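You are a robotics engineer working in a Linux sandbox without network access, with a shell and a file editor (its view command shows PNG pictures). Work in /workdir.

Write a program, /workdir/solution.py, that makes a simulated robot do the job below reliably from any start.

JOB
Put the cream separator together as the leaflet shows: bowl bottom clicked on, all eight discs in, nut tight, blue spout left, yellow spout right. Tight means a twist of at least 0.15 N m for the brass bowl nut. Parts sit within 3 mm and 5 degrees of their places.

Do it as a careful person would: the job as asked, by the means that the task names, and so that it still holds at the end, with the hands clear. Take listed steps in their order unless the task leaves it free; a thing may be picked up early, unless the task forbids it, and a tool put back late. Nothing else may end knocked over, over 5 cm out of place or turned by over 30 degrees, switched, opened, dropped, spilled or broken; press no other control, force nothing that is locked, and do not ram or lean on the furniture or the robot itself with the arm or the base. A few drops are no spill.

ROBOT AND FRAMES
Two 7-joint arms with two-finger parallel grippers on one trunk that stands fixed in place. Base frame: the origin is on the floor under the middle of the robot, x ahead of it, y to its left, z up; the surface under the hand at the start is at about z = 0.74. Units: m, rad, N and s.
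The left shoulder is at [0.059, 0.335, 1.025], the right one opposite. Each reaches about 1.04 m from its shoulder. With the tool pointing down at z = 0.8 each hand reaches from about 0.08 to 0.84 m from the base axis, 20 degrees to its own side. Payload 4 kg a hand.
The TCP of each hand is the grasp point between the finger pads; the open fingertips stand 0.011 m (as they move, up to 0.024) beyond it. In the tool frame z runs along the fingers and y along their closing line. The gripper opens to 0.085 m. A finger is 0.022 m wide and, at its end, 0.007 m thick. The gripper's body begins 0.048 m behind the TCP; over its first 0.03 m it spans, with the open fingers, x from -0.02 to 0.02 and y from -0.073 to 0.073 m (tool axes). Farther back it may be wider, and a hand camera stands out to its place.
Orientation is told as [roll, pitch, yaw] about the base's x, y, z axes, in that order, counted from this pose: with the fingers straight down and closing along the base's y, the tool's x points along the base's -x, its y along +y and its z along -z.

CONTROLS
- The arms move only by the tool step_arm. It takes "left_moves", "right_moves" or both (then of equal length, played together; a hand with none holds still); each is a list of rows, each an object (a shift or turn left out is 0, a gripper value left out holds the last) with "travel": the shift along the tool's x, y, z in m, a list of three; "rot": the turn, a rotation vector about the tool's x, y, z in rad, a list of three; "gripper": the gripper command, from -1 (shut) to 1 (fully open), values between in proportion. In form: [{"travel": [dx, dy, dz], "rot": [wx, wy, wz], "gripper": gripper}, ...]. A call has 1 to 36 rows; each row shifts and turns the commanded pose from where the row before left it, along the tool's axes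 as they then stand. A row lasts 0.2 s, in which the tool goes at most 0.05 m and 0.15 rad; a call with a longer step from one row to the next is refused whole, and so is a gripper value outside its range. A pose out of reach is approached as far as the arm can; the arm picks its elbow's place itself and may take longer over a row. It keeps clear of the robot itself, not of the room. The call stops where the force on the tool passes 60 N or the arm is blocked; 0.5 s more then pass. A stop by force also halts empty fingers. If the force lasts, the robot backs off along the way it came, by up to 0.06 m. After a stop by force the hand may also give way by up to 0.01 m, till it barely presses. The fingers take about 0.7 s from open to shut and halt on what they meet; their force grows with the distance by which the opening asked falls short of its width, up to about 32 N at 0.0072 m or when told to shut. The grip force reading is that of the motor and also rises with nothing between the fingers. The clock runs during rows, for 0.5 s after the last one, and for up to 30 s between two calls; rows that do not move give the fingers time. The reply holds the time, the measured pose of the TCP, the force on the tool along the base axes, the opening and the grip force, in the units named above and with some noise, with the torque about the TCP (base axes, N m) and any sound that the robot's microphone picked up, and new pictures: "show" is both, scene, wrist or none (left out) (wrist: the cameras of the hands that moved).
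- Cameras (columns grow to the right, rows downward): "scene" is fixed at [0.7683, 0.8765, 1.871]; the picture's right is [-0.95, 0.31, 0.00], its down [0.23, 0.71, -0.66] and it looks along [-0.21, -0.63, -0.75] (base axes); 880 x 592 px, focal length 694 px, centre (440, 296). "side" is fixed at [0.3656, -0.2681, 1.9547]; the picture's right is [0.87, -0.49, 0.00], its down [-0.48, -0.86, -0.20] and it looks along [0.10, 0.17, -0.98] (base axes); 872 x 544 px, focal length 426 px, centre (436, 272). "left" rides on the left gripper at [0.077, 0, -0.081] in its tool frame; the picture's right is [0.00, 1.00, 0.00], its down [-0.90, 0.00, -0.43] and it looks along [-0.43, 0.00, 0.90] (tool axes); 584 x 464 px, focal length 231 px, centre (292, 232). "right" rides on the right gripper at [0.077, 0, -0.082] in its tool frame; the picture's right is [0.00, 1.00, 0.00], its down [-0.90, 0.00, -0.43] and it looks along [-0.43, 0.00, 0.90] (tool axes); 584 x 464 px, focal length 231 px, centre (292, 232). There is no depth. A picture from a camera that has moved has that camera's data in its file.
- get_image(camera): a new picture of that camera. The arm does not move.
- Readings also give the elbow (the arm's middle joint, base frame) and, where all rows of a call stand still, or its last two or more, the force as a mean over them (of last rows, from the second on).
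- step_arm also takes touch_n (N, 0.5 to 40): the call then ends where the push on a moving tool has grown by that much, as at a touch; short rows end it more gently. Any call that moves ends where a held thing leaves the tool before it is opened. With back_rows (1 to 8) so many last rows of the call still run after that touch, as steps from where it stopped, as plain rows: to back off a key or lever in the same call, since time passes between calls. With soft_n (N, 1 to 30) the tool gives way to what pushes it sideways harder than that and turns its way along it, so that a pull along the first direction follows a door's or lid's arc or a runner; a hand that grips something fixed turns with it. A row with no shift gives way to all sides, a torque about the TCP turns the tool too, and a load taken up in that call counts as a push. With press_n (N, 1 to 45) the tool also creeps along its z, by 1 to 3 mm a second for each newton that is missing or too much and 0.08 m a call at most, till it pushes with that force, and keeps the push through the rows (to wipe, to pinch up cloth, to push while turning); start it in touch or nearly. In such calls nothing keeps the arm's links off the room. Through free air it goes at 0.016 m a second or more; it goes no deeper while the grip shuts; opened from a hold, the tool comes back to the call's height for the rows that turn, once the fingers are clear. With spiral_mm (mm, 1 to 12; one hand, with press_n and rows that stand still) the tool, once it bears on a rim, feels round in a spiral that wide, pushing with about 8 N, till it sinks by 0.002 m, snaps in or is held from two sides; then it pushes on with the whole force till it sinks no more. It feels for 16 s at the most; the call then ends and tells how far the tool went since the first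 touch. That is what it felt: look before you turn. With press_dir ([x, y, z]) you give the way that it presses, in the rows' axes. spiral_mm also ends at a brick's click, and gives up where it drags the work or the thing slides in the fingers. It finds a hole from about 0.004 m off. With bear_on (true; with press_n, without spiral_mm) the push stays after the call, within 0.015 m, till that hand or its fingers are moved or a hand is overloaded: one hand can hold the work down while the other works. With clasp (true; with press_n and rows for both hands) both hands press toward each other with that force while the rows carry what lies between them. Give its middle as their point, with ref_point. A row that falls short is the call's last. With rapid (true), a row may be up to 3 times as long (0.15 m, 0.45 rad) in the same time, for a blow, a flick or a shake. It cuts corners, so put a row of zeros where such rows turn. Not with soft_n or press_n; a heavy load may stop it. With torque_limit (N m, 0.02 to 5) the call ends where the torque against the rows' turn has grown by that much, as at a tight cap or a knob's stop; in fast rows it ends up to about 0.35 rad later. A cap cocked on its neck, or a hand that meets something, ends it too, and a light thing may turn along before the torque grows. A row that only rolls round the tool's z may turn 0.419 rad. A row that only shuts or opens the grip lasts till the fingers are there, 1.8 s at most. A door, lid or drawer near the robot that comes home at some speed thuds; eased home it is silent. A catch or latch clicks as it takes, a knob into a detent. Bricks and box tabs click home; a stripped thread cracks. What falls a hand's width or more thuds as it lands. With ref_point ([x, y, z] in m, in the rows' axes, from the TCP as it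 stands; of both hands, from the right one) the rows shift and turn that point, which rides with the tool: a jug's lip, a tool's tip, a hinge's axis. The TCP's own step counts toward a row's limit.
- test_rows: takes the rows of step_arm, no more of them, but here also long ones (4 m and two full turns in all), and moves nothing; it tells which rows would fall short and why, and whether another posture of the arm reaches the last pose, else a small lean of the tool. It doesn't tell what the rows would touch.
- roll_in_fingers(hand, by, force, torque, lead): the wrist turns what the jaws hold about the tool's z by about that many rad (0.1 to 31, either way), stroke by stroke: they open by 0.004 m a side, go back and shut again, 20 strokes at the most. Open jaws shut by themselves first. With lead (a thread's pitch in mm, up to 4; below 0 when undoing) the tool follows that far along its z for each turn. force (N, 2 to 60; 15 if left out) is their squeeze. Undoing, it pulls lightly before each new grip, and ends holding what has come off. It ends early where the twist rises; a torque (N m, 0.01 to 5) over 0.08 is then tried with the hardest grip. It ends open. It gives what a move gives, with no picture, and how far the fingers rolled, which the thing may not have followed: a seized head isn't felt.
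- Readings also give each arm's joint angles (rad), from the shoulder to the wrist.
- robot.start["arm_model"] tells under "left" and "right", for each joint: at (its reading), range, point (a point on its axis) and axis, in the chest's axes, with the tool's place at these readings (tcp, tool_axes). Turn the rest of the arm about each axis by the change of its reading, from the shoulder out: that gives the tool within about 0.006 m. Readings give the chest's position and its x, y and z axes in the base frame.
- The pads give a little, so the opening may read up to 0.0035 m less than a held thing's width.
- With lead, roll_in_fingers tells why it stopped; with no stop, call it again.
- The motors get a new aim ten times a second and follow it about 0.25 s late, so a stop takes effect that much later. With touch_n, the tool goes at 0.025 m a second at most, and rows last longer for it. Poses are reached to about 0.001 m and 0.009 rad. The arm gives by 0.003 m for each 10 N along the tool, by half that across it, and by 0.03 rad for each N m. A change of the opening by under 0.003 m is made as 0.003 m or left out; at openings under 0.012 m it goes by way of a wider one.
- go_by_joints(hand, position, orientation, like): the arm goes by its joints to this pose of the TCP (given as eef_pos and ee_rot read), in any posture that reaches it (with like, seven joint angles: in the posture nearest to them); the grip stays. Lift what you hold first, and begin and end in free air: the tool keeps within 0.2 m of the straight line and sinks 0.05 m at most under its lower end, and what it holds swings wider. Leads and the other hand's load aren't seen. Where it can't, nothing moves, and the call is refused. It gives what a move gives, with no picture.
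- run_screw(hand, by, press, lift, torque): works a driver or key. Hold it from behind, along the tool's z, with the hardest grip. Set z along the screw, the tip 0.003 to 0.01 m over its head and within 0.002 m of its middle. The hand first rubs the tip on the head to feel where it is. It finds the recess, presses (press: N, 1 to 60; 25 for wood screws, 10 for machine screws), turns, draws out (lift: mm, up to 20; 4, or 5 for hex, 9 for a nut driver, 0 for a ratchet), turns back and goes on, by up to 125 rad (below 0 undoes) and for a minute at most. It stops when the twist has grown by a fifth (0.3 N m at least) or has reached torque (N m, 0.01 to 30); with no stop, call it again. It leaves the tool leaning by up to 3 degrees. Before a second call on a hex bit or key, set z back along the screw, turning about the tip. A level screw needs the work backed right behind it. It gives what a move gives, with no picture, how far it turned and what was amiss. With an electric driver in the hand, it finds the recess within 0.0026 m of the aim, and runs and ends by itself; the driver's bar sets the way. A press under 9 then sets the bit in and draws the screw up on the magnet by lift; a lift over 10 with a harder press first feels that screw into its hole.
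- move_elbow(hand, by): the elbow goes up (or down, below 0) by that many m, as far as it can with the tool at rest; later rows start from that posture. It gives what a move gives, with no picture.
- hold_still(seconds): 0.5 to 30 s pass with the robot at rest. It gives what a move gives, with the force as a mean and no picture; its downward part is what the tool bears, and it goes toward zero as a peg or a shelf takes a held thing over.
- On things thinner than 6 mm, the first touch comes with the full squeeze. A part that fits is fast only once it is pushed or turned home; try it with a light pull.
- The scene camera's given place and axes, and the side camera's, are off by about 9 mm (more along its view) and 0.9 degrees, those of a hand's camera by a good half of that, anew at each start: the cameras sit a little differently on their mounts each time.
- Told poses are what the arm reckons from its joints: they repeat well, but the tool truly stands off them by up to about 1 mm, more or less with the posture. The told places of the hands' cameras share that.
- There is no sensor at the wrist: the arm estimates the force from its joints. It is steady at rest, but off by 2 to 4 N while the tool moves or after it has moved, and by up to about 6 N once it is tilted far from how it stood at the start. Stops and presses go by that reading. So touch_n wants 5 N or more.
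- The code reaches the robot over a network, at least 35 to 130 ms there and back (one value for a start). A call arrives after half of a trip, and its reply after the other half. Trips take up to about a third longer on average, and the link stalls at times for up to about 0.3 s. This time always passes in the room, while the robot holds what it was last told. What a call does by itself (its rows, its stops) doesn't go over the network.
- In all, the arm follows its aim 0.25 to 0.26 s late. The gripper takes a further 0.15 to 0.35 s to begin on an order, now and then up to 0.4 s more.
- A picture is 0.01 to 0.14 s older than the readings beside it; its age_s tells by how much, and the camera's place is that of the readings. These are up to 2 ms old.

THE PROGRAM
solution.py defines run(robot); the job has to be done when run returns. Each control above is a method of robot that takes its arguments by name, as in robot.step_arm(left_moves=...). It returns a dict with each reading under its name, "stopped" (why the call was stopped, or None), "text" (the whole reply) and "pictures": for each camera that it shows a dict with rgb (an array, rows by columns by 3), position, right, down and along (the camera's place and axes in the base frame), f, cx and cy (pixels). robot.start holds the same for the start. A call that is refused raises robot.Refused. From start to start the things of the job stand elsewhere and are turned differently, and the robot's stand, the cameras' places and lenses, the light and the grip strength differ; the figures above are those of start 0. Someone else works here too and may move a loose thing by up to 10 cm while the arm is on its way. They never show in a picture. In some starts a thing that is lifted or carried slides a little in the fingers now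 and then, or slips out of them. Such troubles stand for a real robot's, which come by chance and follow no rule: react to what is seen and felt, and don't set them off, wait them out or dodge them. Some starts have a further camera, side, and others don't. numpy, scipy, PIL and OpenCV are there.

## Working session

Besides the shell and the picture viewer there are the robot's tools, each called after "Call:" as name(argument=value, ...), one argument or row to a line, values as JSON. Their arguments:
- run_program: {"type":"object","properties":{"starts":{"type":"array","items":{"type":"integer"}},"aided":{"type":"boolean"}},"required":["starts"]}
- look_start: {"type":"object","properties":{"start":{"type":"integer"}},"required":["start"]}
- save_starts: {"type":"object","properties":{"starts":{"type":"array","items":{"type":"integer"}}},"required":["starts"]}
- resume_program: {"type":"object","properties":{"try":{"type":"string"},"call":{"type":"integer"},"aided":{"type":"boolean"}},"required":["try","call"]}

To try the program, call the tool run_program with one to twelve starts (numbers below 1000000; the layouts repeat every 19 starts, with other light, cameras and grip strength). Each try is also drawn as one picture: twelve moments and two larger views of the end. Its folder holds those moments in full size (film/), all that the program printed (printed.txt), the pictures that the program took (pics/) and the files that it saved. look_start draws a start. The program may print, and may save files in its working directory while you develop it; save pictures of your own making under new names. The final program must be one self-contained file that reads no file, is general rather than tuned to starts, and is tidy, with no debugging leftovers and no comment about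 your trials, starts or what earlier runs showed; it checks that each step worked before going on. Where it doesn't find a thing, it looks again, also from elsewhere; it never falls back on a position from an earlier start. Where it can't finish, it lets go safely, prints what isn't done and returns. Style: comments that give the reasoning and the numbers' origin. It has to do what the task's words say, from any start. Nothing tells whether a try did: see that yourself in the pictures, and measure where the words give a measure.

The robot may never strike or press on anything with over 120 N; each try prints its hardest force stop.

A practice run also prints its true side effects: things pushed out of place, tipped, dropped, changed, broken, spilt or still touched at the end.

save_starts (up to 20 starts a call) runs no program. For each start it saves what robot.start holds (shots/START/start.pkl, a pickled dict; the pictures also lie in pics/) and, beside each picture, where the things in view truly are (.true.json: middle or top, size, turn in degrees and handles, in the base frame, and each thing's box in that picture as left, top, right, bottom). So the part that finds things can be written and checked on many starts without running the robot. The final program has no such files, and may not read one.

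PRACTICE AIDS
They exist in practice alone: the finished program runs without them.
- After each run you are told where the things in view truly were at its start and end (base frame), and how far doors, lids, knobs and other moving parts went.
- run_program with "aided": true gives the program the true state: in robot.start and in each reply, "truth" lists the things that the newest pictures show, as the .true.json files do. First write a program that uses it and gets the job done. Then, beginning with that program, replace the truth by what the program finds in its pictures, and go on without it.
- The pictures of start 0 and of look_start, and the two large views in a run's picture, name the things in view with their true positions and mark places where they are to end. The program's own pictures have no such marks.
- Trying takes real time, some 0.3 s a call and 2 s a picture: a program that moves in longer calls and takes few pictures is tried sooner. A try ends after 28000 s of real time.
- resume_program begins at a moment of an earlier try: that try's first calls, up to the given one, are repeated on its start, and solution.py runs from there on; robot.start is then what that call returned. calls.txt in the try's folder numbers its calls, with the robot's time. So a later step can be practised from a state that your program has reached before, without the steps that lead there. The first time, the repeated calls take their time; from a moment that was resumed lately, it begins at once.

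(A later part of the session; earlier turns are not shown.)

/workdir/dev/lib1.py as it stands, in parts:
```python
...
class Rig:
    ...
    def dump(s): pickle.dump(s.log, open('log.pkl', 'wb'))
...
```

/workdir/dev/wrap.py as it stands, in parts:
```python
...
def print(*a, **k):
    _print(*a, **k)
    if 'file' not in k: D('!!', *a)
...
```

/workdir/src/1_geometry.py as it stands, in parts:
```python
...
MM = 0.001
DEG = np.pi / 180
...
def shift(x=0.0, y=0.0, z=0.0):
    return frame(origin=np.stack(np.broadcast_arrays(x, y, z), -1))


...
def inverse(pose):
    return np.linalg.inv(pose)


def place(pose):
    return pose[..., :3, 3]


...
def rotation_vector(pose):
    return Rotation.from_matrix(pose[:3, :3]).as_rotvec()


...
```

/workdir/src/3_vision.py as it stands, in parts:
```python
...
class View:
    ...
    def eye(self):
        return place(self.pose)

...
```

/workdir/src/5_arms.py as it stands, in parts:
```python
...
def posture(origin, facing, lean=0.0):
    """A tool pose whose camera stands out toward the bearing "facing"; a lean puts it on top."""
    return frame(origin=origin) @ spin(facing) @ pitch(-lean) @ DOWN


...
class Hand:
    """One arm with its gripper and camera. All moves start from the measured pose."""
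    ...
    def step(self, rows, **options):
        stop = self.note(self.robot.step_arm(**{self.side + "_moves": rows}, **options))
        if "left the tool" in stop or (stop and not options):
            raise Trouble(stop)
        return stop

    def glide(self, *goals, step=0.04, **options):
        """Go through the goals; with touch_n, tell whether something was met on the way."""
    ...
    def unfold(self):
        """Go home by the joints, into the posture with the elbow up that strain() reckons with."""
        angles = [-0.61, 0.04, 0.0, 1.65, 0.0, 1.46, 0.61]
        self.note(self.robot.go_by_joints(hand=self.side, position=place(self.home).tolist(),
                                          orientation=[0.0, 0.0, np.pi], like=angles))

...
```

```bash
cd /workdir; cat src/5_arms.py src/6_plans.py
```

```text
# ---------------------------------------------------------------------------------------------
# Arms
# ---------------------------------------------------------------------------------------------

DOWN = np.diag([1.0, -1.0, -1.0, 1.0])  # the tool with its fingers down and its camera ahead
TOLD_ZERO = np.diag([-1.0, 1.0, -1.0])  # the tool's axes at roll, pitch and yaw 0
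UPPER_ARM, FOREARM, WRIST_TO_TCP = 0.4208, 0.3143, 0.3095  # from the robot's arm model


def posture(origin, facing, lean=0.0):
    """A tool pose whose camera stands out toward the bearing "facing"; a lean puts it on top."""
    return frame(origin=origin) @ spin(facing) @ pitch(-lean) @ DOWN


def lean_and_facing(pose):
    lean = swing(-UP, axis(pose))
    return lean, heading(turn(-lean) @ pose)


def raised(pose, height):
    return shift(z=height) @ pose


def rows_between(poses):
    return [{"travel": place(step).tolist(), "rot": rotation_vector(step).tolist()}
            for step in inverse(poses[:-1]) @ poses[1:]]


@lru_cache(None)
def hand_skin(opening):
    """Points over the hand up to the wrist, less the room that each needs: fingertips need none."""
    points = [(x, *(corner + share * side)) for half, section in finger_pieces(opening)
              for corner, side in zip(section, np.roll(section, -1, 0) - section)
              for share in np.arange(0, 1, 1 / np.ceil(norm(side) / (7 * MM)))
              for x in np.linspace(-half, half, 4)]
    body = Turned([(0, 0), (47, 0), (47, 290), (0, 290)], shift(z=-362 * MM))
    camera = Block((80, 56, 95), shift(72 * MM, 0, -112 * MM))
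    points = np.vstack([points] + [moved(solid.pose, solid.skin(20 * MM)) for solid in (body, camera)])
    return points, 7 * MM * ramp(points[:, 2], -30 * MM, -72 * MM)


class Hand:
    """One arm with its gripper and camera. All moves start from the measured pose."""

    def __init__(self, robot, readings, side):
        self.robot, self.readings, self.side = robot, readings, side
        self.sign = 1 if side == "left" else -1
        self.shoulder = np.array([0.06, 0.332 * self.sign, 1.0248])
        self.home = posture((0.33, 0.52 * self.sign, 1.10), 0.0)  # clear of the other arm's work
        self.camera = self.brown = None  # the camera's told place on the tool; its table colour
        self.mount = np.eye(4)  # how the camera truly sits, from its told place
        self.load = self.grip = None  # the thing in the fingers, and how they have it
        self.heard = ""

    def reading(self, name):
        return np.array(self.readings[f"{self.side}_{name}"])

    @property
    def pose(self):
        axes = Rotation.from_euler("xyz", self.reading("ee_rot")).as_matrix() @ TOLD_ZERO
        return frame(axes, self.reading("eef_pos"))

    @property
    def opening(self):
        return float(self.reading("opening"))

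    def wrist(self, poses):
        """Where the wrist is, from the shoulder."""
        return place(poses) - WRIST_TO_TCP * axis(poses) - self.shoulder

    def bearing(self, pose):
        return np.arctan2(*self.wrist(pose)[1::-1])

    def strain(self, poses):
        """How awkward each pose is for the arm with its elbow up: 0 at ease, infinite past a limit."""
        wrist = self.wrist(poses)
        stretch, outward = norm(wrist)[..., None], unit(wrist)
        along = (UPPER_ARM ** 2 - FOREARM ** 2 + stretch ** 2) / (2 * stretch)
        upward = unit(UP - outward * outward[..., 2:])
        elbow = along * outward + np.sqrt(np.maximum(UPPER_ARM ** 2 - along ** 2, 0)) * upward
        bend = np.arccos(np.clip((unit(wrist - elbow) * axis(poses)).sum(-1), -1, 1))
        facing = np.arctan2(poses[..., 1, 0] + poses[..., 0, 1], poses[..., 0, 0] - poses[..., 1, 1])
        twist = wrap(facing - np.arctan2(wrist[..., 1], wrist[..., 0]))
        # The joints allow a stretch of 0.243 to 0.735 m, a bend of 2.04 and a twist of 3.05 rad.
        shares = np.array([ramp(stretch[..., 0], 0.66, 0.722), ramp(stretch[..., 0], 0.34, 0.255),
                           ramp(bend, 1.7, 2.0), ramp(abs(twist), 0.5, 2.7),
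                           ramp(norm((wrist + self.shoulder)[..., :2]), 0.36, 0.2)])
        return np.where(shares.max(0) < 1, (shares ** 2).sum(0), np.inf)

    def path(self, goals, step=0.04, start=None):
        """The poses, a row apart, from the start through the goals; the last joint isn't overwound."""
        twist = -self.sign * self.reading("joint angles")[6] if start is None else 0.0
        poses = [self.pose if start is None else start]
        lean, facing = lean_and_facing(poses[0])
        facing = self.bearing(poses[0]) + twist + wrap(facing - self.bearing(poses[0]) - twist)
        for goal in goals:
            new_lean, new_facing = lean_and_facing(goal)
            spun = wrap(new_facing - facing)
            if abs(spun) > 0.3:
                spun = self.bearing(goal) + wrap(new_facing - self.bearing(goal)) - facing
            origin, travel = place(poses[-1]), place(goal) - place(poses[-1])
            count = int(max(norm(travel) / step, (norm(new_lean - lean) + abs(spun)) / 0.14)) + 1
            shares = np.arange(1, count + 1)[:, None] / count
            poses += list(frame(origin=origin + shares * travel) @ turn(lean + shares * (new_lean - lean))
                          @ spin(facing + shares[:, 0] * spun) @ DOWN)
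            lean, facing = new_lean, facing + spun
        return np.array(poses)

    def note(self, reply):
        """Take in a reply, and give the reason for its stop."""
        self.readings.update(reply)
        self.heard += " ".join(line for line in reply["text"].split("\n") if line.startswith("heard"))
        if self.load is not None:
            self.load.pose = self.pose @ inverse(self.grip.pose)
        return reply["stopped"] or ""

    def step(self, rows, **options):
        stop = self.note(self.robot.step_arm(**{self.side + "_moves": rows}, **options))
        if "left the tool" in stop or (stop and not options):
            raise Trouble(stop)
        return stop

    def glide(self, *goals, step=0.04, **options):
        """Go through the goals; with touch_n, tell whether something was met on the way."""
        rows, poses = [], self.path(goals, step)
        for row, pose in zip(rows_between(poses), poses[1:]):
            # The arm lags and would cut corners without a still row at each.
            rows += [row, {}] if any(np.allclose(pose, goal) for goal in goals[:-1]) else [row]
        for first in range(0, len(rows), 36):
            stop = self.step(rows[first:first + 36], **options)
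            if "as was asked" in stop:
                return True
            if stop:
                raise Trouble(stop)
        if norm(place(self.pose) - place(goals[-1])) > 8 * MM:
            raise Trouble(f"the {self.side} arm fell short")
        return False

    def hit(self, goal):
        """Go to a near goal and take out what the arm's scatter leaves."""
        for _ in range(3):
            self.glide(goal, step=0.02)
            error = inverse(goal) @ self.pose
            if norm(place(error)) < 0.3 * MM and norm(rotation_vector(error)) < 0.3 * DEG:
                break

    def can_follow(self, goals):
        poses = self.path(goals)
        poses = poses[np.unique(np.linspace(0, len(poses) - 1, 37).round().astype(int))]
        try:
            return "fall short" not in self.robot.test_rows(**{self.side + "_moves": rows_between(poses)})["text"]
        except self.robot.Refused:
            return False

    def set_jaws(self, opening):
        if abs(opening - self.opening) > 2 * MM or not opening:
            self.step([{"gripper": float(np.clip(opening / 0.0425 - 1, -1, 1))}])

    def unfold(self):
        """Go home by the joints, into the posture with the elbow up that strain() reckons with."""
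        angles = [-0.61, 0.04, 0.0, 1.65, 0.0, 1.46, 0.61]
        self.note(self.robot.go_by_joints(hand=self.side, position=place(self.home).tolist(),
                                          orientation=[0.0, 0.0, np.pi], like=angles))

    def look(self):
        return View(self.robot.get_image(camera=self.side)["pictures"][self.side], self)


# ---------------------------------------------------------------------------------------------
# Grips and seats
# ---------------------------------------------------------------------------------------------

@dataclass(eq=False)
class Grip:
    pose: np.ndarray  # of the tool, in the part's frame
    width: float  # of what lies between the pads
    gap: float  # the opening for coming and going
    cost: float = 0.0


def grips(width, gap, height, leans, radius=0, depth=0, inset=0, climb=0):
    """The grips on one place of a part, best lean first (mm and degrees).

    The pads close across the axis, or on a wall at the radius. They meet the part at the height,
    and their ends reach past that by the depth. Where a leaning pad's lower corner would hit
    something, the pad touches nearer to that corner by the inset, or higher by up to the climb.
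    """
    return [Grip(posture(np.array([0, side, height + climb * np.sin(lean * DEG)]) * MM, 0.0, way * lean * DEG)
                 @ shift(way * inset * (lean > 0) * MM, 0, depth * MM - finger_reach(width * MM)),
                 width * MM, gap * MM, 0.3 * rank + (way < 0) * (lean / 45) ** 2)  # camera best on top
            for rank, lean in enumerate(leans) for way in ((1, -1) if lean else (1,))
            for side in sorted({radius, -radius})]


def turned_round(choices):
    """The grips all round a part whose turn matters, so that one grip means one turn."""
    return [replace(grip, pose=spin(angle * DEG) @ grip.pose) for grip in choices for angle in range(0, 360, 20)]


GRIPS = {
    BOTTOM: grips(16, 34, 58, (0, 25, 50, 60, 70, 80, 90, 108), depth=9),
    # The ring's seat is so near the tube that an upright finger's linkage would hit the tube.
    RING: grips(5, 12, 1.5, (45, 55, 35), radius=34.5, inset=11),
    DISC: grips(25.6, 40, 22.5, (0, 9, 15), climb=3),
    TOP_DISC: grips(26, 40, 25, (0, 12, 25), climb=5),
    HOOD: grips(34, 48, 80, (0, 12, 25), climb=2),
    NUT: grips(29.4, 43, 1.5, (0, 15, 30), inset=6, climb=5),
    BLUE: turned_round(grips(3, 20, 84, (0, 15, 30), radius=56.5, depth=8)),
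    YELLOW: turned_round(grips(3, 20, 24, (0, 15, 30), radius=56.5, depth=8)),
    CHAMBER: grips(3, 20, 32, (0, 15, 30), radius=56.5, depth=8),
    FLOAT: grips(15.6, 30, 12.5, (0, 15, 30), inset=6, climb=5),
    TANK: grips(2, 20, 55, (0, 15, 30), radius=68.5, depth=10),
    PLUG: grips(21.6, 36, 70.5, (0, 15, 30, 45, 60, 85), depth=7),
}


@dataclass
class Step:
    """A step of the leaflet. Heights are those of the part's foot over the table, in mm."""

    kind: Kind
    host: Kind  # the part whose middle it is aimed at
    seat: float  # where it ends
    stop: float  # where the way down in the fingers ends
    facing: float = 0.0  # degrees from ahead to the left, for a spout


STEPS = [
    Step(BOTTOM, BASE, 67, 68),  # it rests on its catch till it is pressed
    Step(RING, BOTTOM, 75, 77.5),  # the outer finger meets the bowl's rim
    # The discs stack 6 mm apart. Under 86 mm the tube's end would meet the palm.
    *[Step(DISC, BOTTOM, 77 + 6 * number, max(77 + 6 * number, 86)) for number in range(8)],
    Step(TOP_DISC, BOTTOM, 125, 125),
    Step(HOOD, BOTTOM, 80.5, 80.5),
    Step(NUT, BOTTOM, 169, 176.5),  # it rests on the start of the thread
    Step(BLUE, NUT, 60, 60, facing=90),
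    Step(YELLOW, BLUE, 146, 146, facing=-90),
    Step(CHAMBER, YELLOW, 172, 172),
    Step(FLOAT, CHAMBER, 184.5, 184.5),
    Step(TANK, CHAMBER, 206, 206),
    Step(PLUG, TANK, 215, 215),
]


# ---------------------------------------------------------------------------------------------
# Planning
# ---------------------------------------------------------------------------------------------

FAR = 20 * MM  # room beyond this makes no difference
LIFT = 35 * MM  # of the straight way up from a grip


def room_among(things, points, needs=0.0):
    """The least room that the points have from the things, beyond what each needs."""
    needs = np.broadcast_to(needs, points.shape[:-1]).ravel()
    points, least = points.reshape(-1, 3), FAR
    points, needs = points[points[:, 2] < TABLE + 0.33], needs[points[:, 2] < TABLE + 0.33]
    for thing in things:
        near = ((points - thing.middle) ** 2).sum(1) < (thing.kind.bound + 1.5 * FAR) ** 2
        if near.any():
            least = min(least, (thing.distance(points[near]) - needs[near]).min())
    return least


class Scene:
    """What is known of the table and the things on it, and the ways between them."""

    def __init__(self, table, things):
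        self.table, self.things = table, things
        self.refused = []  # (hand, tool pose) where an arm was blocked or fell short

    def but(self, thing):
        return [other for other in self.things if other is not thing]

    def fitted(self):
        return [thing for thing in self.things if thing.fitted]

    def top(self):
        """The height of the separator as far as it is built."""
        return max(thing.skin[:, 2].max() for thing in self.fitted())

    def seat(self, step, height):
        host = next(thing for thing in self.fitted() if thing.kind is step.host)
        return shift(*place(host.pose)[:2], TABLE + height * MM) @ spin(step.facing * DEG)

    def room(self, tools, opening, load=None, grip=None):
        """The least room of the hand and its load at the tool poses, from the things and the wall."""
        points, needs = hand_skin(round(opening, 3))
        if grip is not None:
            carried = moved(inverse(grip.pose), load.kind.skin[::1 + len(load.kind.skin) // 500])
            points, needs = np.vstack([points, carried]), np.r_[needs, np.zeros(len(carried))]
        points = moved(tools, points)
        wall = self.table[:, 0].max() + FAR - points[..., 0].max()  # one may stand behind the table
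        return min(wall, room_among(self.but(load), points, needs))

    def strain(self, hand, tools):
        """The arm's strain, and more near the poses that it has refused."""
        strain = hand.strain(tools)
        for other, pose in self.refused:
            if other is hand:
                unlike = norm((tools - pose)[..., :3, :3].reshape(*strain.shape, 9)) \
                    + norm(place(tools) - place(pose)) / 0.25
                strain = strain + 4 * ramp(unlike, 0.9, 0.0)
        return strain

    def route(self, hand, start, goal, opening, load=None, grip=None):
        """The corners of the lowest way with good room: up, across and down. None if there is none."""
        heights = np.array([0, 20, 45, 75, 110, 150, 200, 260]) * MM

        def climbs(pose):
            """The heights over the pose that the hand gets to, and the room that it has there."""
            steps = np.arange(0, heights[-1] + MM, 15 * MM)
            free = [self.room(raised(pose, step), opening, load, grip) for step in steps]
            least = min(free[0], 4 * MM) - MM
            return [height for height in heights if np.isfinite(hand.strain(raised(pose, height)))
                    and min(free[:int(height / (15 * MM)) + 1]) > max(least, 0) or not height]

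        ways = [[raised(start, up), raised(goal, over)]
                for up, over in sorted(product(climbs(start), climbs(goal)), key=sum)]
        # An arm that is stretched far gains height by drawing in; one near its shoulder goes round it.
        ways += [[first, frame(last[:3, :3], middle), last] for first, last in ways
                 for middle in [hand.shoulder + WRIST_TO_TCP * axis(last)
                                + 0.5 * unit(hand.wrist(first) + hand.wrist(last))]]
        rooms = []
        for way in ways:
            poses = hand.path(way[1:], 0.025, start=way[0])
            if np.isfinite(hand.strain(poses[1:])).all():
                rooms.append((self.room(poses, opening, load, grip), -len(rooms), way))
                if rooms[-1][0] > 14 * MM:
                    break
        if not rooms or max(rooms)[0] < 3 * MM:
            return None
        corners = [start, *max(rooms)[2], goal]
        return [pose for before, pose in zip(corners, corners[1:]) if not np.allclose(before, pose)] or [goal]

    def viewpoints(self, hand, thing, like, distance):
        """Poses from which the camera has the thing clear of the fingers, nearest to "like" first."""
        sight = np.array([-np.sin(18 * DEG), 0, np.cos(18 * DEG)])  # the fingertips begin at 35 degrees
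        facings, leans, extras = lattice(np.arange(12) * 30 * DEG, np.array([-15, 0, 15, 30]) * DEG, [0, 0.06, 0.12]).T
        turned = posture(thing.middle, facings + lean_and_facing(like)[1], leans)
        tools = np.vstack([turned, [frame(like[:3, :3], thing.middle)]])
        extras = np.r_[extras, 0]
        tools = tools @ frame(origin=-place(hand.camera) - np.outer(distance + extras, sight))
        costs = self.strain(hand, tools) + 10 * extras + norm((tools - like)[:, :3, :3].reshape(-1, 9))
        top = thing.skin[thing.skin[:, 2] >= thing.middle[2]][::5]
        for index in np.argsort(costs)[:np.isfinite(costs).sum()]:
            if self.room(tools[index], hand.opening) > 12 * MM:
                eye = place(tools[index] @ hand.camera)
                hidden = np.any([other.hides(top, eye) for other in self.but(thing) if not thing.fitted], 0)
                if np.mean(hidden) < 0.25:
                    yield tools[index]

    def free_spots(self, thing, count):
        """Roomy places on the table, apart from each other, that both arms may get to."""
        spots = lattice(np.arange(0.3, 0.75, 0.02), np.arange(-0.4, 0.41, 0.02), [TABLE])
        radius = norm(thing.kind.skin[:, :2]).max() if not thing.lies else thing.kind.bound
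        outlines = [other.footprint() for other in self.but(thing)]
        rooms = np.array([min(inside(self.table, spot), *(-inside(outline, spot) for outline in outlines))
                          for spot in spots]) - radius
        merits = np.where(rooms > 10 * MM, np.minimum(rooms, 0.05) - 0.08 * norm(spots - (0.45, 0, TABLE)), -np.inf)
        chosen = []
        while len(chosen) < count and np.isfinite(merits.max()):
            chosen.append(spots[merits.argmax()])
            merits[norm(spots - chosen[-1]) < 0.08] = -np.inf
        return chosen


@dataclass
class Leg:
    """One pick and place: the tool's poses at both ends, and how far it rises over the second."""

    cost: float
    hand: Hand
    grip: Grip
    start: np.ndarray
    end: np.ndarray
    hover: float
    final: bool  # whether it ends in the seat rather than on the table


class Planner:
    """Weighs the ways to get one thing into its seat."""

    def __init__(self, scene, thing, step):
        self.scene, self.thing, self.step = scene, thing, step
        self.seat = scene.seat(step, step.stop)
        self.hover = scene.top() + 12 * MM - place(self.seat)[2]
        self.known = {}

    def best_turn(self, hand, grip, pose):
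        """The cost and tool pose of the best turn of the grip about the thing at this pose."""
        key = hand, grip, pose.tobytes()
            self.known[key] = min(self.turns(hand, grip, pose), key=lambda pair: pair[0])

    def turns(self, hand, grip, pose):
        yield np.inf, None
        there, seated = Thing(self.thing.kind, pose), pose is self.seat
        if seated and there.kind is NUT and tilt(grip.pose @ DOWN) > 10 * DEG:
            return  # the wrist has to turn it about its axis
        angles = np.arange(0, 360, 360 if there.kind.span else 15) * DEG
        tools = pose @ spin(angles) @ grip.pose
        strains = self.scene.strain(hand, tools) / 2 \
            + self.scene.strain(hand, raised(tools, self.hover if seated else LIFT)) / 2
        points, needs = hand_skin(round(grip.gap, 3))
        best = np.inf
        for index in np.argsort(strains):
            if strains[index] >= best:
                break
            own = moved(tools[index], points)
            if (own[:, 2] - needs).min() < TABLE + 0.5 * MM or room_among([there], own, needs) <= 0:
                continue
            heights = np.array([4, 20, 50] if seated else [0, 15, 35]) * MM
            opening = grip.width + 4 * MM if seated else grip.gap
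            room = self.scene.room(raised(tools[index], heights), opening, self.thing)
            if room > 0.7 * MM:
                cost = strains[index] + (1 if seated else 3) * ramp(room, 12 * MM, 0) ** 2
                best = min(best, cost)
                yield cost, tools[index]

    def legs(self, choices, start, goal):
        """The legs from one pose of the thing to another, cheapest first. No start: it is held."""
        found = []
        for hand, grip in choices:
            cost, first = (0.0, hand.pose) if start is None else self.best_turn(hand, grip, start)
            if np.isfinite(cost):
                more, last = self.best_turn(hand, grip, goal)
                if np.isfinite(more):
                    final = goal is self.seat
                    found.append(Leg(cost + more + grip.cost, hand, grip, first, last,
                                     self.hover if final else LIFT, final))
        return sorted(found, key=lambda leg: leg.cost)

    def stops(self):
        """Poses on the table where the thing may wait for another grip."""
        kind = self.thing.kind
        rests = [rest for rest in kind.rests() if tilt(rest) < DEG or (self.thing.lies and Thing(kind, rest).lies)]
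        return [shift(*spot[:2]) @ spin(angle * DEG) @ rest
                for spot in self.scene.free_spots(self.thing, 3 if kind.span else 6) for rest in rests
                for angle in range(0, 360, 120 if kind.span else 45 if tilt(rest) > DEG else 360)]

    def options(self, hands, holder=None):
        """The next legs that lead to the seat, the best first."""
        every = list(product(hands, GRIPS[self.thing.kind]))
        choices, start = (every, self.thing.pose) if holder is None else ([(holder, holder.grip)], None)
        direct = self.legs(choices, start, self.seat)
        easy = [leg for leg in direct if leg.cost < 3.5]
        yield from easy[:6]
        others = direct[len(easy):][:4]
        onward = [choice for choice in every if np.isfinite(self.best_turn(*choice, self.seat)[0])]
        for stop in self.stops():
            for leg in self.legs(choices, start, stop)[:2]:
                for second in self.legs(onward, stop, self.seat)[:1]:
                    others.append(replace(leg, cost=leg.cost + second.cost + 1))
        yield from sorted(others, key=lambda leg: leg.cost)[:12]
```

```bash
cd /workdir; cat src/7_job.py; cat dev/wrap.py dev/x_short.py dev/build.sh
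```

```text
# ---------------------------------------------------------------------------------------------
# The job
# ---------------------------------------------------------------------------------------------

# Where the left hand first looks from (x, y, z, facing and lean in degrees); the right one
# mirrors it. All are higher than the leaflet, the highest thing. The last two face sideways,
# which tells a shifted camera from shifted things.
SURVEY = [(0.36, 0.32, 1.04, 0, 10), (0.55, 0.44, 1.05, 15, 25), (0.56, 0.18, 1.05, -15, 25),
          (0.50, -0.02, 1.05, -30, 20), (0.48, 0.0, 1.04, -130, 5), (0.48, 0.02, 1.04, 70, 5)]
SURE = 0.42  # the least fit of a thing that counts as seen
NUT_TWIST = 0.4  # N m: well over the 0.15 asked for, and the fingers still hold it
THREAD = 1.5  # mm, the pitch of the nut


class Job:
    def __init__(self, robot):
        self.robot, readings = robot, dict(robot.start)
        self.hands = [Hand(robot, readings, side) for side in ("left", "right")]
        self.scene = None
        self.missing = []  # things that aren't where they were believed to be
        self.to_do = list(STEPS)

    # ----- Getting about -----

    def go(self, hand, goal):
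        """Take the hand to a pose by a way that is clear, with the other hand out of it."""
        for other in self.hands:
            if other is not hand and norm(place(other.pose) - place(other.home)) > 20 * MM:
                self.travel(other, other.home)
        self.travel(hand, goal)

    def travel(self, hand, goal):
        way = self.scene.route(hand, hand.pose, goal, hand.opening, hand.load, hand.grip)
        try:
            if way is None:
                raise Trouble(f"no clear way for the {hand.side} hand")
            hand.glide(*way, step=0.03 if hand.load else 0.045)
        except Trouble as trouble:
            if "left the tool" not in str(trouble):
                self.scene.refused.append((hand, goal))
            raise

    def look_at(self, hand, thing, like, distance=0.17):
        for tool in islice(self.scene.viewpoints(hand, thing, like, distance + thing.kind.bound / 2), 6):
            way = self.scene.route(hand, hand.pose, tool, hand.opening)
            if way and hand.can_follow(way):
                self.go(hand, tool)
                return hand.look()
        raise Trouble(f"the {hand.side} hand can't get a view of the {thing.kind.name}")

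    # ----- Finding things -----

    def survey(self):
        """Find the table, the things on it, and how the hand cameras truly sit."""
        for hand in self.hands:
            hand.unfold()
        views = []
        for hand in self.hands:
            for x, y, z, facing, lean in SURVEY:
                hand.glide(posture((x, hand.sign * y, z), hand.sign * facing * DEG, lean * DEG))
                views.append(hand.look())
            hand.glide(raised(hand.pose, 0.04), hand.home)
        table = Colours(views).table()
        for hand in self.hands:
            own = [view for view in views if view.hand is hand]
            own.sort(key=lambda view: -np.sum(view.paints["green"][view.free], dtype=float))
            base = next((found for view in own for found in find([BASE], [view], [], table)), None)
            if base is None:
                raise Trouble(f"the {hand.side} camera doesn't show the base")
            adjust([base], own, [0.02, 0.02, 0, 0, 0, 0], reaches=(28, 10, 4, 2), hand=hand)
            for view in own:
                view.mask_fingers()
        table = Colours(views).table()
        wanted = [BASE, LEAFLET, STAND, REST] + [step.kind for step in STEPS]
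        things = find(wanted, views, [], table)
        for hand in self.hands:
            marks = [replace(thing) for thing in things if not thing.lies and thing.kind not in (RING, LEAFLET)]
            adjust(marks, [view for view in views if view.hand is hand], [3 * MM, 3 * MM, 0, 0, 0, 0],
                   marks, (4, 2, 1.5, 1.5), hand=hand)
        self.scene = Scene(table, things)
        for thing in things:
            wanted.remove(thing.kind)
            thing.fitted = thing.kind is BASE
            settle(thing, best_views(thing, views, 8), things)
        if BASE in wanted:
            raise Trouble("the base isn't to be seen")
        self.missing = [Thing(kind, self.scene.seat(STEPS[0], 0)) for kind in wanted if kind in GRIPS]

    def search(self):
        """Look for what is missing: first where it was, then all over the table."""
        middle, views = self.scene.table.mean(0), []
        spots = [np.r_[middle + (corner - middle) * share, TABLE]
                 for corner in self.scene.table for share in (0.25, 0.6)]
        last = place(self.missing[0].pose) * (1, 1, 0) + TABLE * UP
        spots = [last, last] + sorted(spots, key=lambda spot: norm(spot - last))
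        for number, spot in enumerate(spots):
            hand = min(self.hands, key=lambda hand: norm(spot - hand.shoulder))
            hand.set_jaws(0.085 if hand.pose[2, 3] > self.scene.top() + 0.03 else hand.opening)
            like = posture(spot, np.arctan2(*(spot - hand.shoulder)[1::-1]) + (-1) ** number * 70 * DEG, 15 * DEG)
            try:
                views.append(self.look_at(hand, Thing(NUT, frame(origin=spot)), like, 0.3))
            except Trouble:
                continue
            if len(views) < 2:
                continue
            for thing in find([thing.kind for thing in self.missing], views, self.scene.things, self.scene.table):
                settle(thing, best_views(thing, views), self.scene.things)
                self.scene.things.append(thing)
                self.missing.remove(next(other for other in self.missing if other.kind is thing.kind))
            if not self.missing:
                return
        raise Trouble("not found: " + ", ".join(thing.kind.name for thing in self.missing))

    def lose(self, thing):
        self.scene.things.remove(thing)
        self.missing.append(thing)

    def inspect(self, hand, thing, like):
        """Look at the thing from near by and correct its pose; its neighbours must be in place too."""
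        views, others = [self.look_at(hand, thing, like)], self.scene.but(thing)
        if thing.propped:  # one view doesn't tell its height and tilt
            views.append(self.look_at(hand, thing, spin(70 * DEG) @ posture((0, 0, 0), lean_and_facing(like)[1])))
        match(thing, views, others, slides(thing, 9 * MM, 1.5 * MM), soft=True)
        settle(thing, views, others)
        if match(thing, views, others) < SURE:
            self.lose(thing)
        for other in others:
            if other.kind in GRIPS and not other.fitted and norm(other.middle - thing.middle) < 0.2:
                rest, view = self.scene.but(other), views[0]
                pixels = view.project(other.skin)[0]
                if view.read(view.free, pixels).all() and len(view.lines(other, rest)[0]) > 3 * FEW \
                        and match(replace(other), [view], rest, slides(other, 4 * MM, MM)) < 0.3:
                    self.lose(other)
        if self.missing:
            raise Trouble("not where it was: " + ", ".join(thing.kind.name for thing in self.missing))

    def find_in_fingers(self, hand, view):
        """Correct the grip by the picture. A part may slide along the pads and turn between them."""
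        load, others = hand.load, self.scene.but(hand.load)
        load.pose = view.tool @ inverse(hand.grip.pose)
        pads = view.tool @ shift(z=finger_reach(hand.opening) - 5 * MM)
        slips = lattice(spread(6 * MM, 2 * MM), [0], spread(9 * MM, 3 * MM), [0], spread(24 * DEG, 3 * DEG), [0])
        fits = []
        for start in (np.eye(4)[None], pads @ motion(slips) @ inverse(pads)):
            trial = replace(load)
            match(trial, [view], others, start, soft=True)
            adjust([trial], [view], [2 * MM, 0.7 * MM, MM, 2 * DEG, 3 * DEG, DEG], others, (5, 3, 2, 1.5, 1.5), pads)
            fits.append((match(trial, [view], others) + (0 if fits else 0.03), trial.pose))
        fit, load.pose = max(fits, key=lambda pair: pair[0])
        hand.grip = replace(hand.grip, pose=inverse(load.pose) @ view.tool)
        if fit < 0.33:
            raise Trouble(f"the {load.kind.name} isn't seen in the fingers")

    def find_host(self, view, step):
        """Correct the separator's place as this arm, standing so, sees it."""
        host = next(thing for thing in self.scene.fitted() if thing.kind is step.host)
        seen = replace(host)
        adjust([seen], [view], [1.5 * MM, 1.5 * MM, 0, 0, 0, 0], self.scene.but(host), (4, 2, 1.5, 1.5))
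        if match(seen, [view], self.scene.but(host)) > 0.3:
            change = seen.pose @ inverse(host.pose)
            for thing in self.scene.fitted():
                thing.pose = change @ thing.pose

    # ----- Handling -----

    def choose(self, thing, step, holder=None):
        """The best leg whose way is clear and within the arm's reach."""
        for leg in Planner(self.scene, thing, step).options(self.hands, holder):
            hand, grip = leg.hand, replace(leg.grip, pose=inverse(thing.pose) @ leg.start)
            lifted = leg.start if holder else raised(leg.start, LIFT)
            way = self.scene.route(hand, lifted, raised(leg.end, leg.hover), grip.width, thing, grip)
            lead = [] if holder else [raised(leg.start, 3 * LIFT), leg.start, lifted]
            if way and hand.can_follow(lead + way + [leg.end]):
                return leg
        raise Trouble(f"no way found to bring the {thing.kind.name} to its place")

    def take(self, thing, step):
        leg, planned = self.choose(thing, step), thing.pose
        hand = leg.hand
        self.inspect(hand, thing, leg.start)
        if norm(thing.skin - moved(planned, thing.kind.skin)).max() > 4 * MM:
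            return None  # the plan doesn't hold for where it truly is
        tool = thing.pose @ inverse(planned) @ leg.start
        hand.set_jaws(leg.grip.gap)
        self.go(hand, raised(tool, LIFT))
        hand.hit(raised(tool, LIFT))
        if hand.glide(raised(tool, 3 * MM), step=0.01, touch_n=15):
            raise Trouble(f"the fingers met something on the way to the {thing.kind.name}")
        hand.hit(tool)
        hand.set_jaws(0)
        if not max(leg.grip.width - 3.5 * MM, 0.5 * MM) < hand.opening < leg.grip.width + 4 * MM:
            hand.set_jaws(leg.grip.gap)
            raise Trouble(f"the fingers didn't shut on the {thing.kind.name}")
        hand.load, hand.grip = thing, replace(leg.grip, pose=inverse(thing.pose) @ hand.pose)
        thing.propped = False
        hand.glide(raised(hand.pose, LIFT), step=0.012)
        self.find_in_fingers(hand, hand.look())
        return hand

    def let_go(self, hand, rise=LIFT):
        gap, hand.load, hand.grip = hand.grip.gap, None, None
        hand.set_jaws(gap)
        hand.glide(raised(hand.pose, 8 * MM), raised(hand.pose, rise), step=0.012)

    def lower(self, hand, height, beyond):
        """Lower the load till its foot is at the height, or a little beyond; tell if it met something."""
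        # 2 mm a row keeps the push under 10 N more, though a stop comes a quarter second late.
        way = place(hand.load.pose)[2] - height + beyond
        return hand.glide(raised(hand.pose, -way), step=2 * MM if way < 0.04 else 4 * MM, touch_n=7)

    def feel_in(self, hand, force=8):
        """Push down lightly and feel round till the load finds its way in."""
        down = hand.pose[:3, :3].T @ -UP
        hand.step([{}] * 2, press_n=force, spiral_mm=4, press_dir=down.tolist())

    def bring(self, hand, step):
        """Carry the load to its seat, or to a stop on the table; tell whether it is the seat."""
        load = hand.load
        leg = self.choose(load, step, hand)
        goal = leg.end @ inverse(hand.grip.pose)
        if not leg.final:
            self.go(hand, raised(leg.end, LIFT))
            self.find_in_fingers(hand, hand.look())
            hand.hit(raised(goal @ hand.grip.pose, LIFT / 2))
            self.lower(hand, place(goal)[2], 3 * MM)
            self.let_go(hand)
            load.pose = goal
            return False

        # A little to the side, the camera sees the load and its seat in one picture.
        hover = raised(leg.end, leg.hover)
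        away = unit((place(goal) - place(hover @ hand.camera)) * (1, 1, 0))
        for share in (1, 0.5, 0):
            aside = shift(*away * share * (norm(load.kind.skin[:, :2]).max() + 15 * MM)) @ hover
            if hand.strain(aside) < 2 and self.scene.room(aside, hand.opening, load, hand.grip) > 5 * MM:
                break
        self.go(hand, aside)
        view = hand.look()
        self.find_in_fingers(hand, view)
        self.find_host(view, step)
        goal = frame(goal[:3, :3], place(self.scene.seat(step, step.stop)))
        hover = raised(goal @ hand.grip.pose, leg.hover)
        if norm(rotation_vector(inverse(view.tool) @ hover)) > 6 * DEG:
            raise Trouble(f"the {load.kind.name} has turned in the fingers")
        hand.hit(hover)

        height = place(goal)[2]
        beyond = 0 if step.kind is DISC and step.stop > step.seat else 3 * MM
        for _ in range(4):
            if place(load.pose)[2] > height + 35 * MM and not self.lower(hand, height + 10 * MM, 0):
                continue
            touched = place(load.pose)[2] > height + 35 * MM or self.lower(hand, height, beyond)
            if not touched or place(load.pose)[2] < height + 2.5 * MM:
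                return True
            self.feel_in(hand)
            if place(load.pose)[2] < height + 2.5 * MM:
                return True
        raise Trouble(f"the {load.kind.name} stays {(place(load.pose)[2] - height) / MM:.0f} mm too high")

    def click(self, hand, thing):
        """Press the bowl bottom's tube with shut fingertips till its catch is heard to take."""
        if "snap" in hand.heard:
            return
        end = moved(thing.pose, UP[None] * BOTTOM.height)[0] + finger_reach(0) * UP
        tools = posture(end, np.arange(12) * 30 * DEG)
        hand, tool = min(product(self.hands, tools), key=lambda pair: self.scene.strain(pair[0], raised(pair[1], 0.02)))
        view = self.look_at(hand, thing, tool)
        self.find_host(view, STEPS[1])
        tool = frame(tool[:3, :3], np.r_[place(thing.pose)[:2], end[2]])
        hand.set_jaws(0)
        self.go(hand, raised(tool, 0.02))
        hand.hit(raised(tool, 0.01))
        hand.heard = ""
        hand.glide(raised(tool, -4 * MM), step=2 * MM, touch_n=7)
        for force in (20, 30, 38, 45):
            if "snap" not in hand.heard:
                hand.step([{}] * 6, press_n=force)
        hand.glide(raised(hand.pose, LIFT), step=0.012)
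        if "snap" not in hand.heard:
            raise Trouble("the bowl bottom didn't click")

    def tighten(self, hand, step):
        """Run the nut down its thread till the wrist feels the twist."""
        middle, gap = place(hand.load.pose)[:2], hand.grip.gap
        hand.load = hand.grip = None
        for _ in range(6):
            stop = hand.note(self.robot.roll_in_fingers(hand=hand.side, by=4 * np.pi, force=15,
                                                        torque=NUT_TWIST, lead=THREAD))
            if stop:
                break
            # The fingertips may sink by two turns' lead in a call, and must stay clear of the hood.
            height = TABLE + (step.seat + 2 + 2 * THREAD) * MM + finger_reach(2 * 14.7 * MM)
            hand.hit(posture((*middle, height), lean_and_facing(hand.pose)[1]))
        hand.glide(raised(hand.pose, LIFT), step=0.012)
        if "torque asked for" not in stop:
            raise Trouble(f"the nut didn't get tight: {stop}")

    def check(self, hand, thing, step):
        """Look whether the thing sits in its seat."""
        view = self.look_at(hand, thing, hand.pose)
        thing.fitted = False
        others = self.scene.but(thing)
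        seat = thing.pose
        match(thing, [view], others, shift(z=np.arange(-2, 12) * MM))
        adjust([thing], [view], [0.7 * MM, 0.7 * MM, 3 * MM, 3 * DEG, 3 * DEG, 5 * DEG * thing.aimed], others)
        fit = match(thing, [view], others)
        thing.pose, thing.fitted = seat, True

    def attempt(self, step):
        """Go on with the step from how things stand; tell whether it is done."""
        hand = next((hand for hand in self.hands if hand.load), None)
        if hand is None:
            if self.missing:
                self.search()
            loose = [thing for thing in self.scene.things if thing.kind is step.kind and not thing.fitted]
            hand = self.take(min(loose, key=lambda thing: norm(thing.middle - place(self.scene.seat(step, 0)))), step)
            if hand is None:
                return False
        thing, hand.heard = hand.load, ""
        if not self.bring(hand, step):
            return False
        if step.kind is NUT:
            self.tighten(hand, step)
        else:
            self.let_go(hand)
        thing.pose, thing.fitted = self.scene.seat(step, step.seat), True
        if step.kind is BOTTOM:
            self.click(hand, thing)
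            hand = min(self.hands, key=lambda hand: norm(place(hand.pose) - thing.middle))
        self.check(hand, thing, step)
        return True

    def recover(self, step):
        """After trouble: see what the fingers still hold, and get them into free air."""
        for hand in self.hands:
            if hand.load:
                hand.note(self.robot.hold_still(seconds=0.5))
                if hand.opening < max(hand.grip.width - 4 * MM, 0.5 * MM):
                    self.lose(hand.load)
                    hand.load = hand.grip = None
            if hand.pose[2, 3] < TABLE + 0.1:
                hand.glide(raised(hand.pose, LIFT))

    def assemble(self):
        self.survey()
        while self.to_do:
            step = self.to_do[0]
            for _ in range(8):
                try:
                    if self.attempt(step):
                        break
                except Trouble as trouble:
                    print(f"{step.kind.name}: {trouble}")
                    self.recover(step)
            else:
                raise Trouble(f"the {step.kind.name} wouldn't go in")
            self.to_do.pop(0)
        for hand in self.hands:
            self.travel(hand, hand.home)


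def run(robot):
    job = Job(robot)
    try:
        job.assemble()
        print("The separator is put together.")
    except Trouble as trouble:
        print(f"Gave up: {trouble}. Not done: " + ", ".join(step.kind.name for step in job.to_do))


# ===== dev wrapper =====
import pickle, time, traceback, sys
np.set_printoptions(precision=1, suppress=True, linewidth=200)
_LOGF = open('dev.txt', 'w'); _T0 = time.time(); _V = []; _J = []
def D(*a): print('[%d|%d]' % (_J[0].hands[0].readings.get('t', 0), time.time() - _T0), *a, file=_LOGF, flush=True)
def desc(p):
    l, f = lean_and_facing(p); return '(%.3f,%.3f,%.3f f%d l%d)' % (*place(p), f / DEG, norm(l) / DEG)
_NAMES = {'rubber ring': RING, 'top disc': TOP_DISC, 'separator disc': DISC, 'hood': HOOD, 'blue': BLUE, 'yellow': YELLOW, 'chamber': CHAMBER, 'red float': FLOAT, 'tank': TANK, 'nut': NUT, 'plug': PLUG, 'bottom': BOTTOM}
_TR = [[]]
def terr(th):
    best = None
    for t in _TR[0]:
        k = next((k for n, k in _NAMES.items() if n in t['name']), None)
        if k is th.kind and 'centre' in t:
            c = moved(th.pose, (th.kind.middle + [.0275 * (k.span > 0), 0, 0])[None])[0]; e = c - t['centre']
            if best is None or norm(e) < norm(best[0]): best = e, t
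    return 'no truth' if best is None else 'err %s tilt %.1f/%s' % (best[0] / MM, tilt(th.pose) / DEG, best[1].get('tilt'))
_look = Hand.look
def look(self):
    r = self.robot.get_image(camera=self.side); _TR[0] = r.get('truth', []); p = r['pictures'][self.side]
    v = View(p, self); v.n = len(_V)
    _V.append(dict(side=self.side, picture=dict(p, rgb=cv2.imencode('.png', p['rgb'])[1]), st={k: x for k, x in self.readings.items() if k.startswith(self.side)}, truth=_TR[0], by=sys._getframe(1).f_code.co_name + '<' + sys._getframe(2).f_code.co_name,
                   things=[(t.kind.name, t.pose.copy(), t.fitted, t is self.load) for t in (_J[0].scene.things if _J[0].scene else [])], mount=self.mount, camera=self.camera, brown=self.brown))
    return v
Hand.look = look
def hook(cls, name, after):
    f = getattr(cls, name)
    def g(self, *a, **k):
        r = f(self, *a, **k); after(self, r, *a, **k); return r
    setattr(cls, name, g)
_match = match; _M = [0]
def match(*a, **k):
    _M[0] = _match(*a, **k); _M[1:] = [a[0].pose.copy()]; return _M[0]
def fitnow(th, v): return '%.2f v%d' % (_match(replace(th), [v], _J[0].scene.but(th)), v.n)
hook(Job, 'survey', lambda s, r: D('survey', [(place(h.mount) / MM, rotation_vector(h.mount) / DEG * 10) for h in s.hands], 'missing', [t.kind.name for t in s.missing], 'propped', [t.kind.name for t in s.scene.things if t.propped], 'base', place(s.scene.fitted()[0].pose) / MM, 'n', len(s.scene.things)))
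hook(Job, 'choose', lambda s, r, th, st, holder=None: D('  held' if holder else th.kind.name.upper(), r.hand.side, 'c%.1f' % r.cost, desc(r.start), desc(r.end), 'seat' if r.final else 'STOP'))
hook(Job, 'inspect', lambda s, r, h, th, like: D('  inspect v%d' % (len(_V) - 1), terr(th)))
hook(Job, 'find_in_fingers', lambda s, r, h, v: D('  fingers', fitnow(h.load, v), terr(h.load), 'op %.1f' % (h.opening / MM)))
_fh = Job.find_host
def fh(s, v, st):
    b = place(s.scene.fitted()[0].pose).copy(); _fh(s, v, st); a = place(s.scene.fitted()[0].pose); D('  host %.2f' % _M[0], 'moved', (a - b)[:2] / MM, 'at', a[:2] / MM)
Job.find_host = fh
def off(h): return (place(h.load.pose) - place(_J[0].scene.seat(_J[0].to_do[0], 0))) / MM if h.load else ''
hook(Job, 'lower', lambda s, r, h, *a: D('  lower', 'TOUCH' if r else '', off(h), h.reading('wrist_force')))
hook(Job, 'feel_in', lambda s, r, h, *a: D('  SPIRAL', off(h), h.readings['stopped'] and h.readings['stopped'][:70]))
hook(Job, 'check', lambda s, r, h, th, st: D('  check %.2f v%d' % (_M[0], len(_V) - 1), 'off', (moved(_M[1], th.kind.middle[None])[0] - th.middle) / MM, 'tilt %.1f' % (tilt(_M[1]) / DEG), 'seat', terr(th)))
hook(Job, 'search', lambda s, r: D('  FOUND', [(t.kind.name, t.middle / MM, round(tilt(t.pose) / DEG), t.propped) for t in s.scene.things[-1:]]))
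hook(Job, 'click', lambda s, r, *a: D('  click'))
hook(Hand, 'can_follow', lambda s, r, g: r or D('  CANNOT follow', s.side, [desc(p) for p in g]))
def noted(s, r, reply):
    x = [l[:150] for l in reply['text'].split('\n') if l.startswith(('heard', 'fingers rolled')) or ('stopped' in l and 'as was asked' not in l and 'sank' not in l)]
    if x: D('    ', x)
hook(Hand, 'note', noted)
_print = print
def print(*a, **k):
    _print(*a, **k)
    if 'file' not in k: D('!!', *a)
_glide = Hand.glide; _E = []
def glide(s, *g, **k):
    d = norm(place(g[-1]) - place(s.pose)); r = _glide(s, *g, **k); e = inverse(g[-1]) @ s.pose
    if not r: _E.append((d / MM, norm(place(e)) / MM, norm(rotation_vector(e)) / DEG))
    return r
Hand.glide = glide
_init = Job.__init__
def init(s, robot): _init(s, robot); _J.append(s)
Job.__init__ = init
_run = run
def run(robot):
    try: _run(robot)
    except BaseException: D(traceback.format_exc()); _print(traceback.format_exc()[-600:])
    finally:
        pickle.dump(_V, open('views.pkl', 'wb')); pickle.dump(_E, open('errs.pkl', 'wb'))
_ALL=list(STEPS)
del STEPS[4:]
_sv=Job.survey
def sv(s):
    global STEPS
    keep=STEPS; STEPS=_ALL; _sv(s); STEPS=keep
Job.survey=sv
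#!/bin/sh
# usage: build.sh [dev [extra.py]]
cd /workdir
cat src/[1-9]_*.py > solution.py
if [ "$1" = dev ]; then cat dev/wrap.py $2 >> solution.py; fi
python3 -m py_compile solution.py && rm -rf __pycache__
```

```bash
cd /workdir; for s in 29 30 31; do echo == $s; cat runs/015_start$s/dev.txt | cut -c1-330; done; ls runs/015_start29; python3 -c "
import pickle,numpy as np
np.set_printoptions(precision=1,suppress=True,linewidth=200)
for s in (29,30):
    E=np.array(pickle.load(open(f'runs/015_start{s}/errs.pkl','rb'))); print(E.T)
"
```

```text
== 29
[63|110] survey [(array([-0.2,  0.8, -4.1]), array([-6.1,  4.3, -2.5])), (array([ 6.5,  1.7, -0.8]), array([2.8, 0.7, 2.4]))] missing [] propped ['leaflet'] base [487.8  69.6 740. ] n 23
[63|127] BOWL BOTTOM left c2.5 (0.582,0.206,0.778 f103 l23) (0.484,0.084,0.866 f-75 l90) seat
[84|136]   inspect v12 no truth
[96|153]   fingers 0.41 v13 no truth op 15.5
[96|155]   held left c2.2 (0.583,0.208,0.813 f103 l23) (0.479,0.084,0.866 f-59 l91) seat
[106|167]   fingers 0.43 v14 no truth op 15.5
[106|167]   host 0.00 moved [0. 0.] at [487.8  69.6]
[112|173]   lower  [ 0.2  0.4 77.3] [0.3 1.4 0.3]
[114|176]   lower  [-0.   0.2 68.1] [-0.4  0.1  5.7]
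[122|182]   host 0.69 moved [-0.3  0.4] at [487.6  70. ]
[133|192]      ['heard: snap']
[134|193] !! bowl bottom: the left arm fell short
[134|193] Traceback (most recent call last):
  File "solution.py", line 1573, in run
    try: _run(robot)
         ~~~~^^^^^^^
  File "solution.py", line 1499, in run
    job.assemble()
    ~~~~~~~~~~~~^^
  File "solution.py", line 1484, in assemble
    if self.attempt(step):
       ~~~~~~~~~~~~^^^^^^
  File "solution.py", line 1450, in attempt
    hand = self.take(min(loose, key=lambda thing: norm(thing.middle - place(self.scene.seat(step, 0)))), step)
                     ~~~^^^^^^^^^^^^^^^^^^^^^^^^^^^^^^^^^^^^^^^^^^^^^^^^^^^^^^^^^^^^^^^^^^^^^^^^^^^^^^^
ValueError: min() iterable argument is empty

== 30
[67|110] survey [(array([ 1.6, -1.4,  1.4]), array([ 0.7, -4.1, -1.1])), (array([6.1, 1.1, 0.2]), array([-3.1, -0.8,  2.2]))] missing [] propped [] base [637.4  19.9 740. ] n 23
[67|130] BOWL BOTTOM left c2.0 (0.722,0.165,0.772 f2 l58) (0.640,0.031,0.876 f75 l50) seat
[86|138]   inspect v12 no truth
[99|154]   fingers 0.60 v13 no truth op 16.0
[99|155]   held left c2.0 (0.719,0.166,0.807 f1 l58) (0.641,0.033,0.877 f75 l49) seat
[106|166]   fingers 0.73 v14 no truth op 16.0
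[106|166]   host 0.69 moved [-0.3  0.5] at [637.   20.5]
[113|173]   lower  [ 0.1 -1.1 77.9] [-0.1 -3.9  1. ]
[115|175]   lower  [-0.  -1.2 67.8] [-0.6 -4.1  4.4]
[124|182]   host 0.65 moved [-0.5 -0.1] at [636.5  20.4]
[134|191]      ['heard: snap']
[136|193] !! bowl bottom: the left arm fell short
[136|193] Traceback (most recent call last):
  File "solution.py", line 1573, in run
    try: _run(robot)
         ~~~~^^^^^^^
  File "solution.py", line 1499, in run
    job.assemble()
    ~~~~~~~~~~~~^^
  File "solution.py", line 1484, in assemble
    if self.attempt(step):
       ~~~~~~~~~~~~^^^^^^
  File "solution.py", line 1450, in attempt
    hand = self.take(min(loose, key=lambda thing: norm(thing.middle - place(self.scene.seat(step, 0)))), step)
                     ~~~^^^^^^^^^^^^^^^^^^^^^^^^^^^^^^^^^^^^^^^^^^^^^^^^^^^^^^^^^^^^^^^^^^^^^^^^^^^^^^^
ValueError: min() iterable argument is empty

== 31
[62|107] survey [(array([-3. , -0.2, -2.6]), array([-2.7,  4.1, -0.4])), (array([3.7, 1.1, 5.3]), array([ 0.6, -0.6, -1.3]))] missing ['plug'] propped [] base [537.4 -79.6 740. ] n 22
[109|166] !! bowl bottom: not found: plug
[148|196] !! bowl bottom: not found: plug
[185|224] !! bowl bottom: not found: plug
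[224|252] !! bowl bottom: not found: plug
[262|280] !! bowl bottom: not found: plug
[301|313] !! bowl bottom: not found: plug
[337|349] !! bowl bottom: not found: plug
[375|383] !! bowl bottom: not found: plug
[375|383] !! Gave up: the bowl bottom wouldn't go in. Not done: bowl bottom, rubber ring, disc, disc
calls.txt
dev.txt
errs.pkl
film
film.png
pics
printed.txt
solution.py
views.pkl
[[211.  226.6 261.1 210.5  30.1  20.6 524.9 211.  225.8 260.3 209.2  29.7  19.7 525.5 459.3  66.5   1.4   0.7   0.5  31.4   2.5   1.3   1.   35.  209.7  55.6   1.1   0.6  29.6  12.3  35.   75.7
   18.9  10.2   1.    0.7]
 [  1.9   1.4   1.8   1.7   0.9   0.8   1.6   1.6   0.7   1.3   0.4   0.9   0.2   2.1   2.7   1.4   0.7   0.5   0.9   0.7   1.3   1.    0.5   0.5   1.3   1.1   0.6   0.5   0.7   3.1   3.2   0.8
    0.4   1.    0.7   0.4]
 [  0.4   0.2   0.2   0.3   0.3   0.3   0.4   0.7   0.4   0.2   0.5   0.4   0.5   0.4   0.5   0.1   0.1   0.1   0.4   0.1   0.1   0.1   0.1   0.1   0.4   0.2   0.3   0.3   0.5   0.2   0.1   0.6
    0.1   0.1   0.2   0.1]]
[[211.1 224.4 260.6 210.1  30.5  19.7 526.3 211.  225.2 261.1 209.6  30.4  20.  525.9 551.1  85.5   0.6   0.8   1.   32.6   2.5   0.6   0.4  35.  236.2  56.3   1.4   0.7  29.6  12.9  35.   68.2
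   19.    9.8   0.8]
 [  0.9   1.1   1.3   0.8   0.4   1.    1.7   1.1   1.6   1.1   0.9   0.6   1.2   2.9   2.    0.6   0.8   1.    0.9   0.9   0.6   0.4   0.1   0.8   1.    1.4   0.7   0.6   1.6   2.8   3.    0.5
    0.2   0.8   0.3]
 [  0.5   0.4   0.3   0.3   0.4   0.2   0.2   0.4   0.2   0.3   0.4   0.5   0.1   0.2   0.4   0.3   0.3   0.2   0.2   0.3   0.2   0.4   0.1   0.2   0.5   0.6   0.5   0.4   0.3   0.2   0.    0.4
    0.3   0.2   0.2]]
```

```bash
cd /workdir; tail -30 runs/015_start29/calls.txt | cut -c1-220
```

```text
37 90.0 s step_arm
38 91.8 s step_arm
39 92.5 s step_arm
40 93.3 s step_arm
41 94.1 s step_arm
42 95.4 s step_arm
43 96.6 s step_arm
44 96.6 s get_image
45 97.0 s test_rows
46 106.2 s step_arm
47 106.2 s get_image
48 107.5 s step_arm
49 108.2 s step_arm
50 109.0 s step_arm
51 112.5 s step_arm
52 114.5 s step_arm
53 116.7 s step_arm
54 118.2 s step_arm
55 118.3 s test_rows
56 122.7 s step_arm
57 122.8 s get_image
58 124.8 s step_arm
59 125.6 s step_arm
60 126.3 s step_arm
61 127.1 s step_arm
62 127.8 s step_arm
63 130.2 s step_arm
64 131.9 s step_arm
65 133.7 s step_arm
66 134.8 s step_arm
```

```bash
cd /workdir; cat src/1_geometry.py src/2_shapes.py src/3_vision.py src/4_search.py src/5_arms.py > solution.py; cat >> solution.py <<'E'
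import pickle
def run(robot):
    h = Hand(robot, dict(robot.start), 'left'); h.unfold()
    h.glide(posture((0.5,0.1,1.05), -0.3))
    P0 = h.pose; cmd = np.eye(4); L=[]
    def mv(d, n=1, still=0, **k):
        nonlocal cmd
        d = np.array(d)*MM
        h.step([{'travel': (d/n).tolist()}]*n + [{}]*still, **k); cmd = cmd @ shift(*d)
        L.append((d/MM, n, still, place(cmd)/MM, place(inverse(P0)@h.pose)/MM, rotation_vector(inverse(P0)@h.pose)/DEG))
    for _ in range(5): mv((0,0,0))
    for _ in range(8): mv((0.3,0,0))
    for _ in range(8): mv((-0.3,0,0))
    for _ in range(4): mv((0,1,0))
    for _ in range(4): mv((0,-1,0))
    for _ in range(3):
        mv((0,0,40),4); mv((0,0,0)); mv((0,0,-40),4); mv((0,0,0))
    for _ in range(3):
        mv((0,0,40),10, touch_n=7); mv((0,0,-40),4,3)
    for _ in range(2):
        mv((40,0,0),2); mv((-40,0,0),2); mv((0,40,0),2); mv((0,-40,0),2)
    pickle.dump(L, open('L.pkl','wb'))
E
```

```text
(no output)
```

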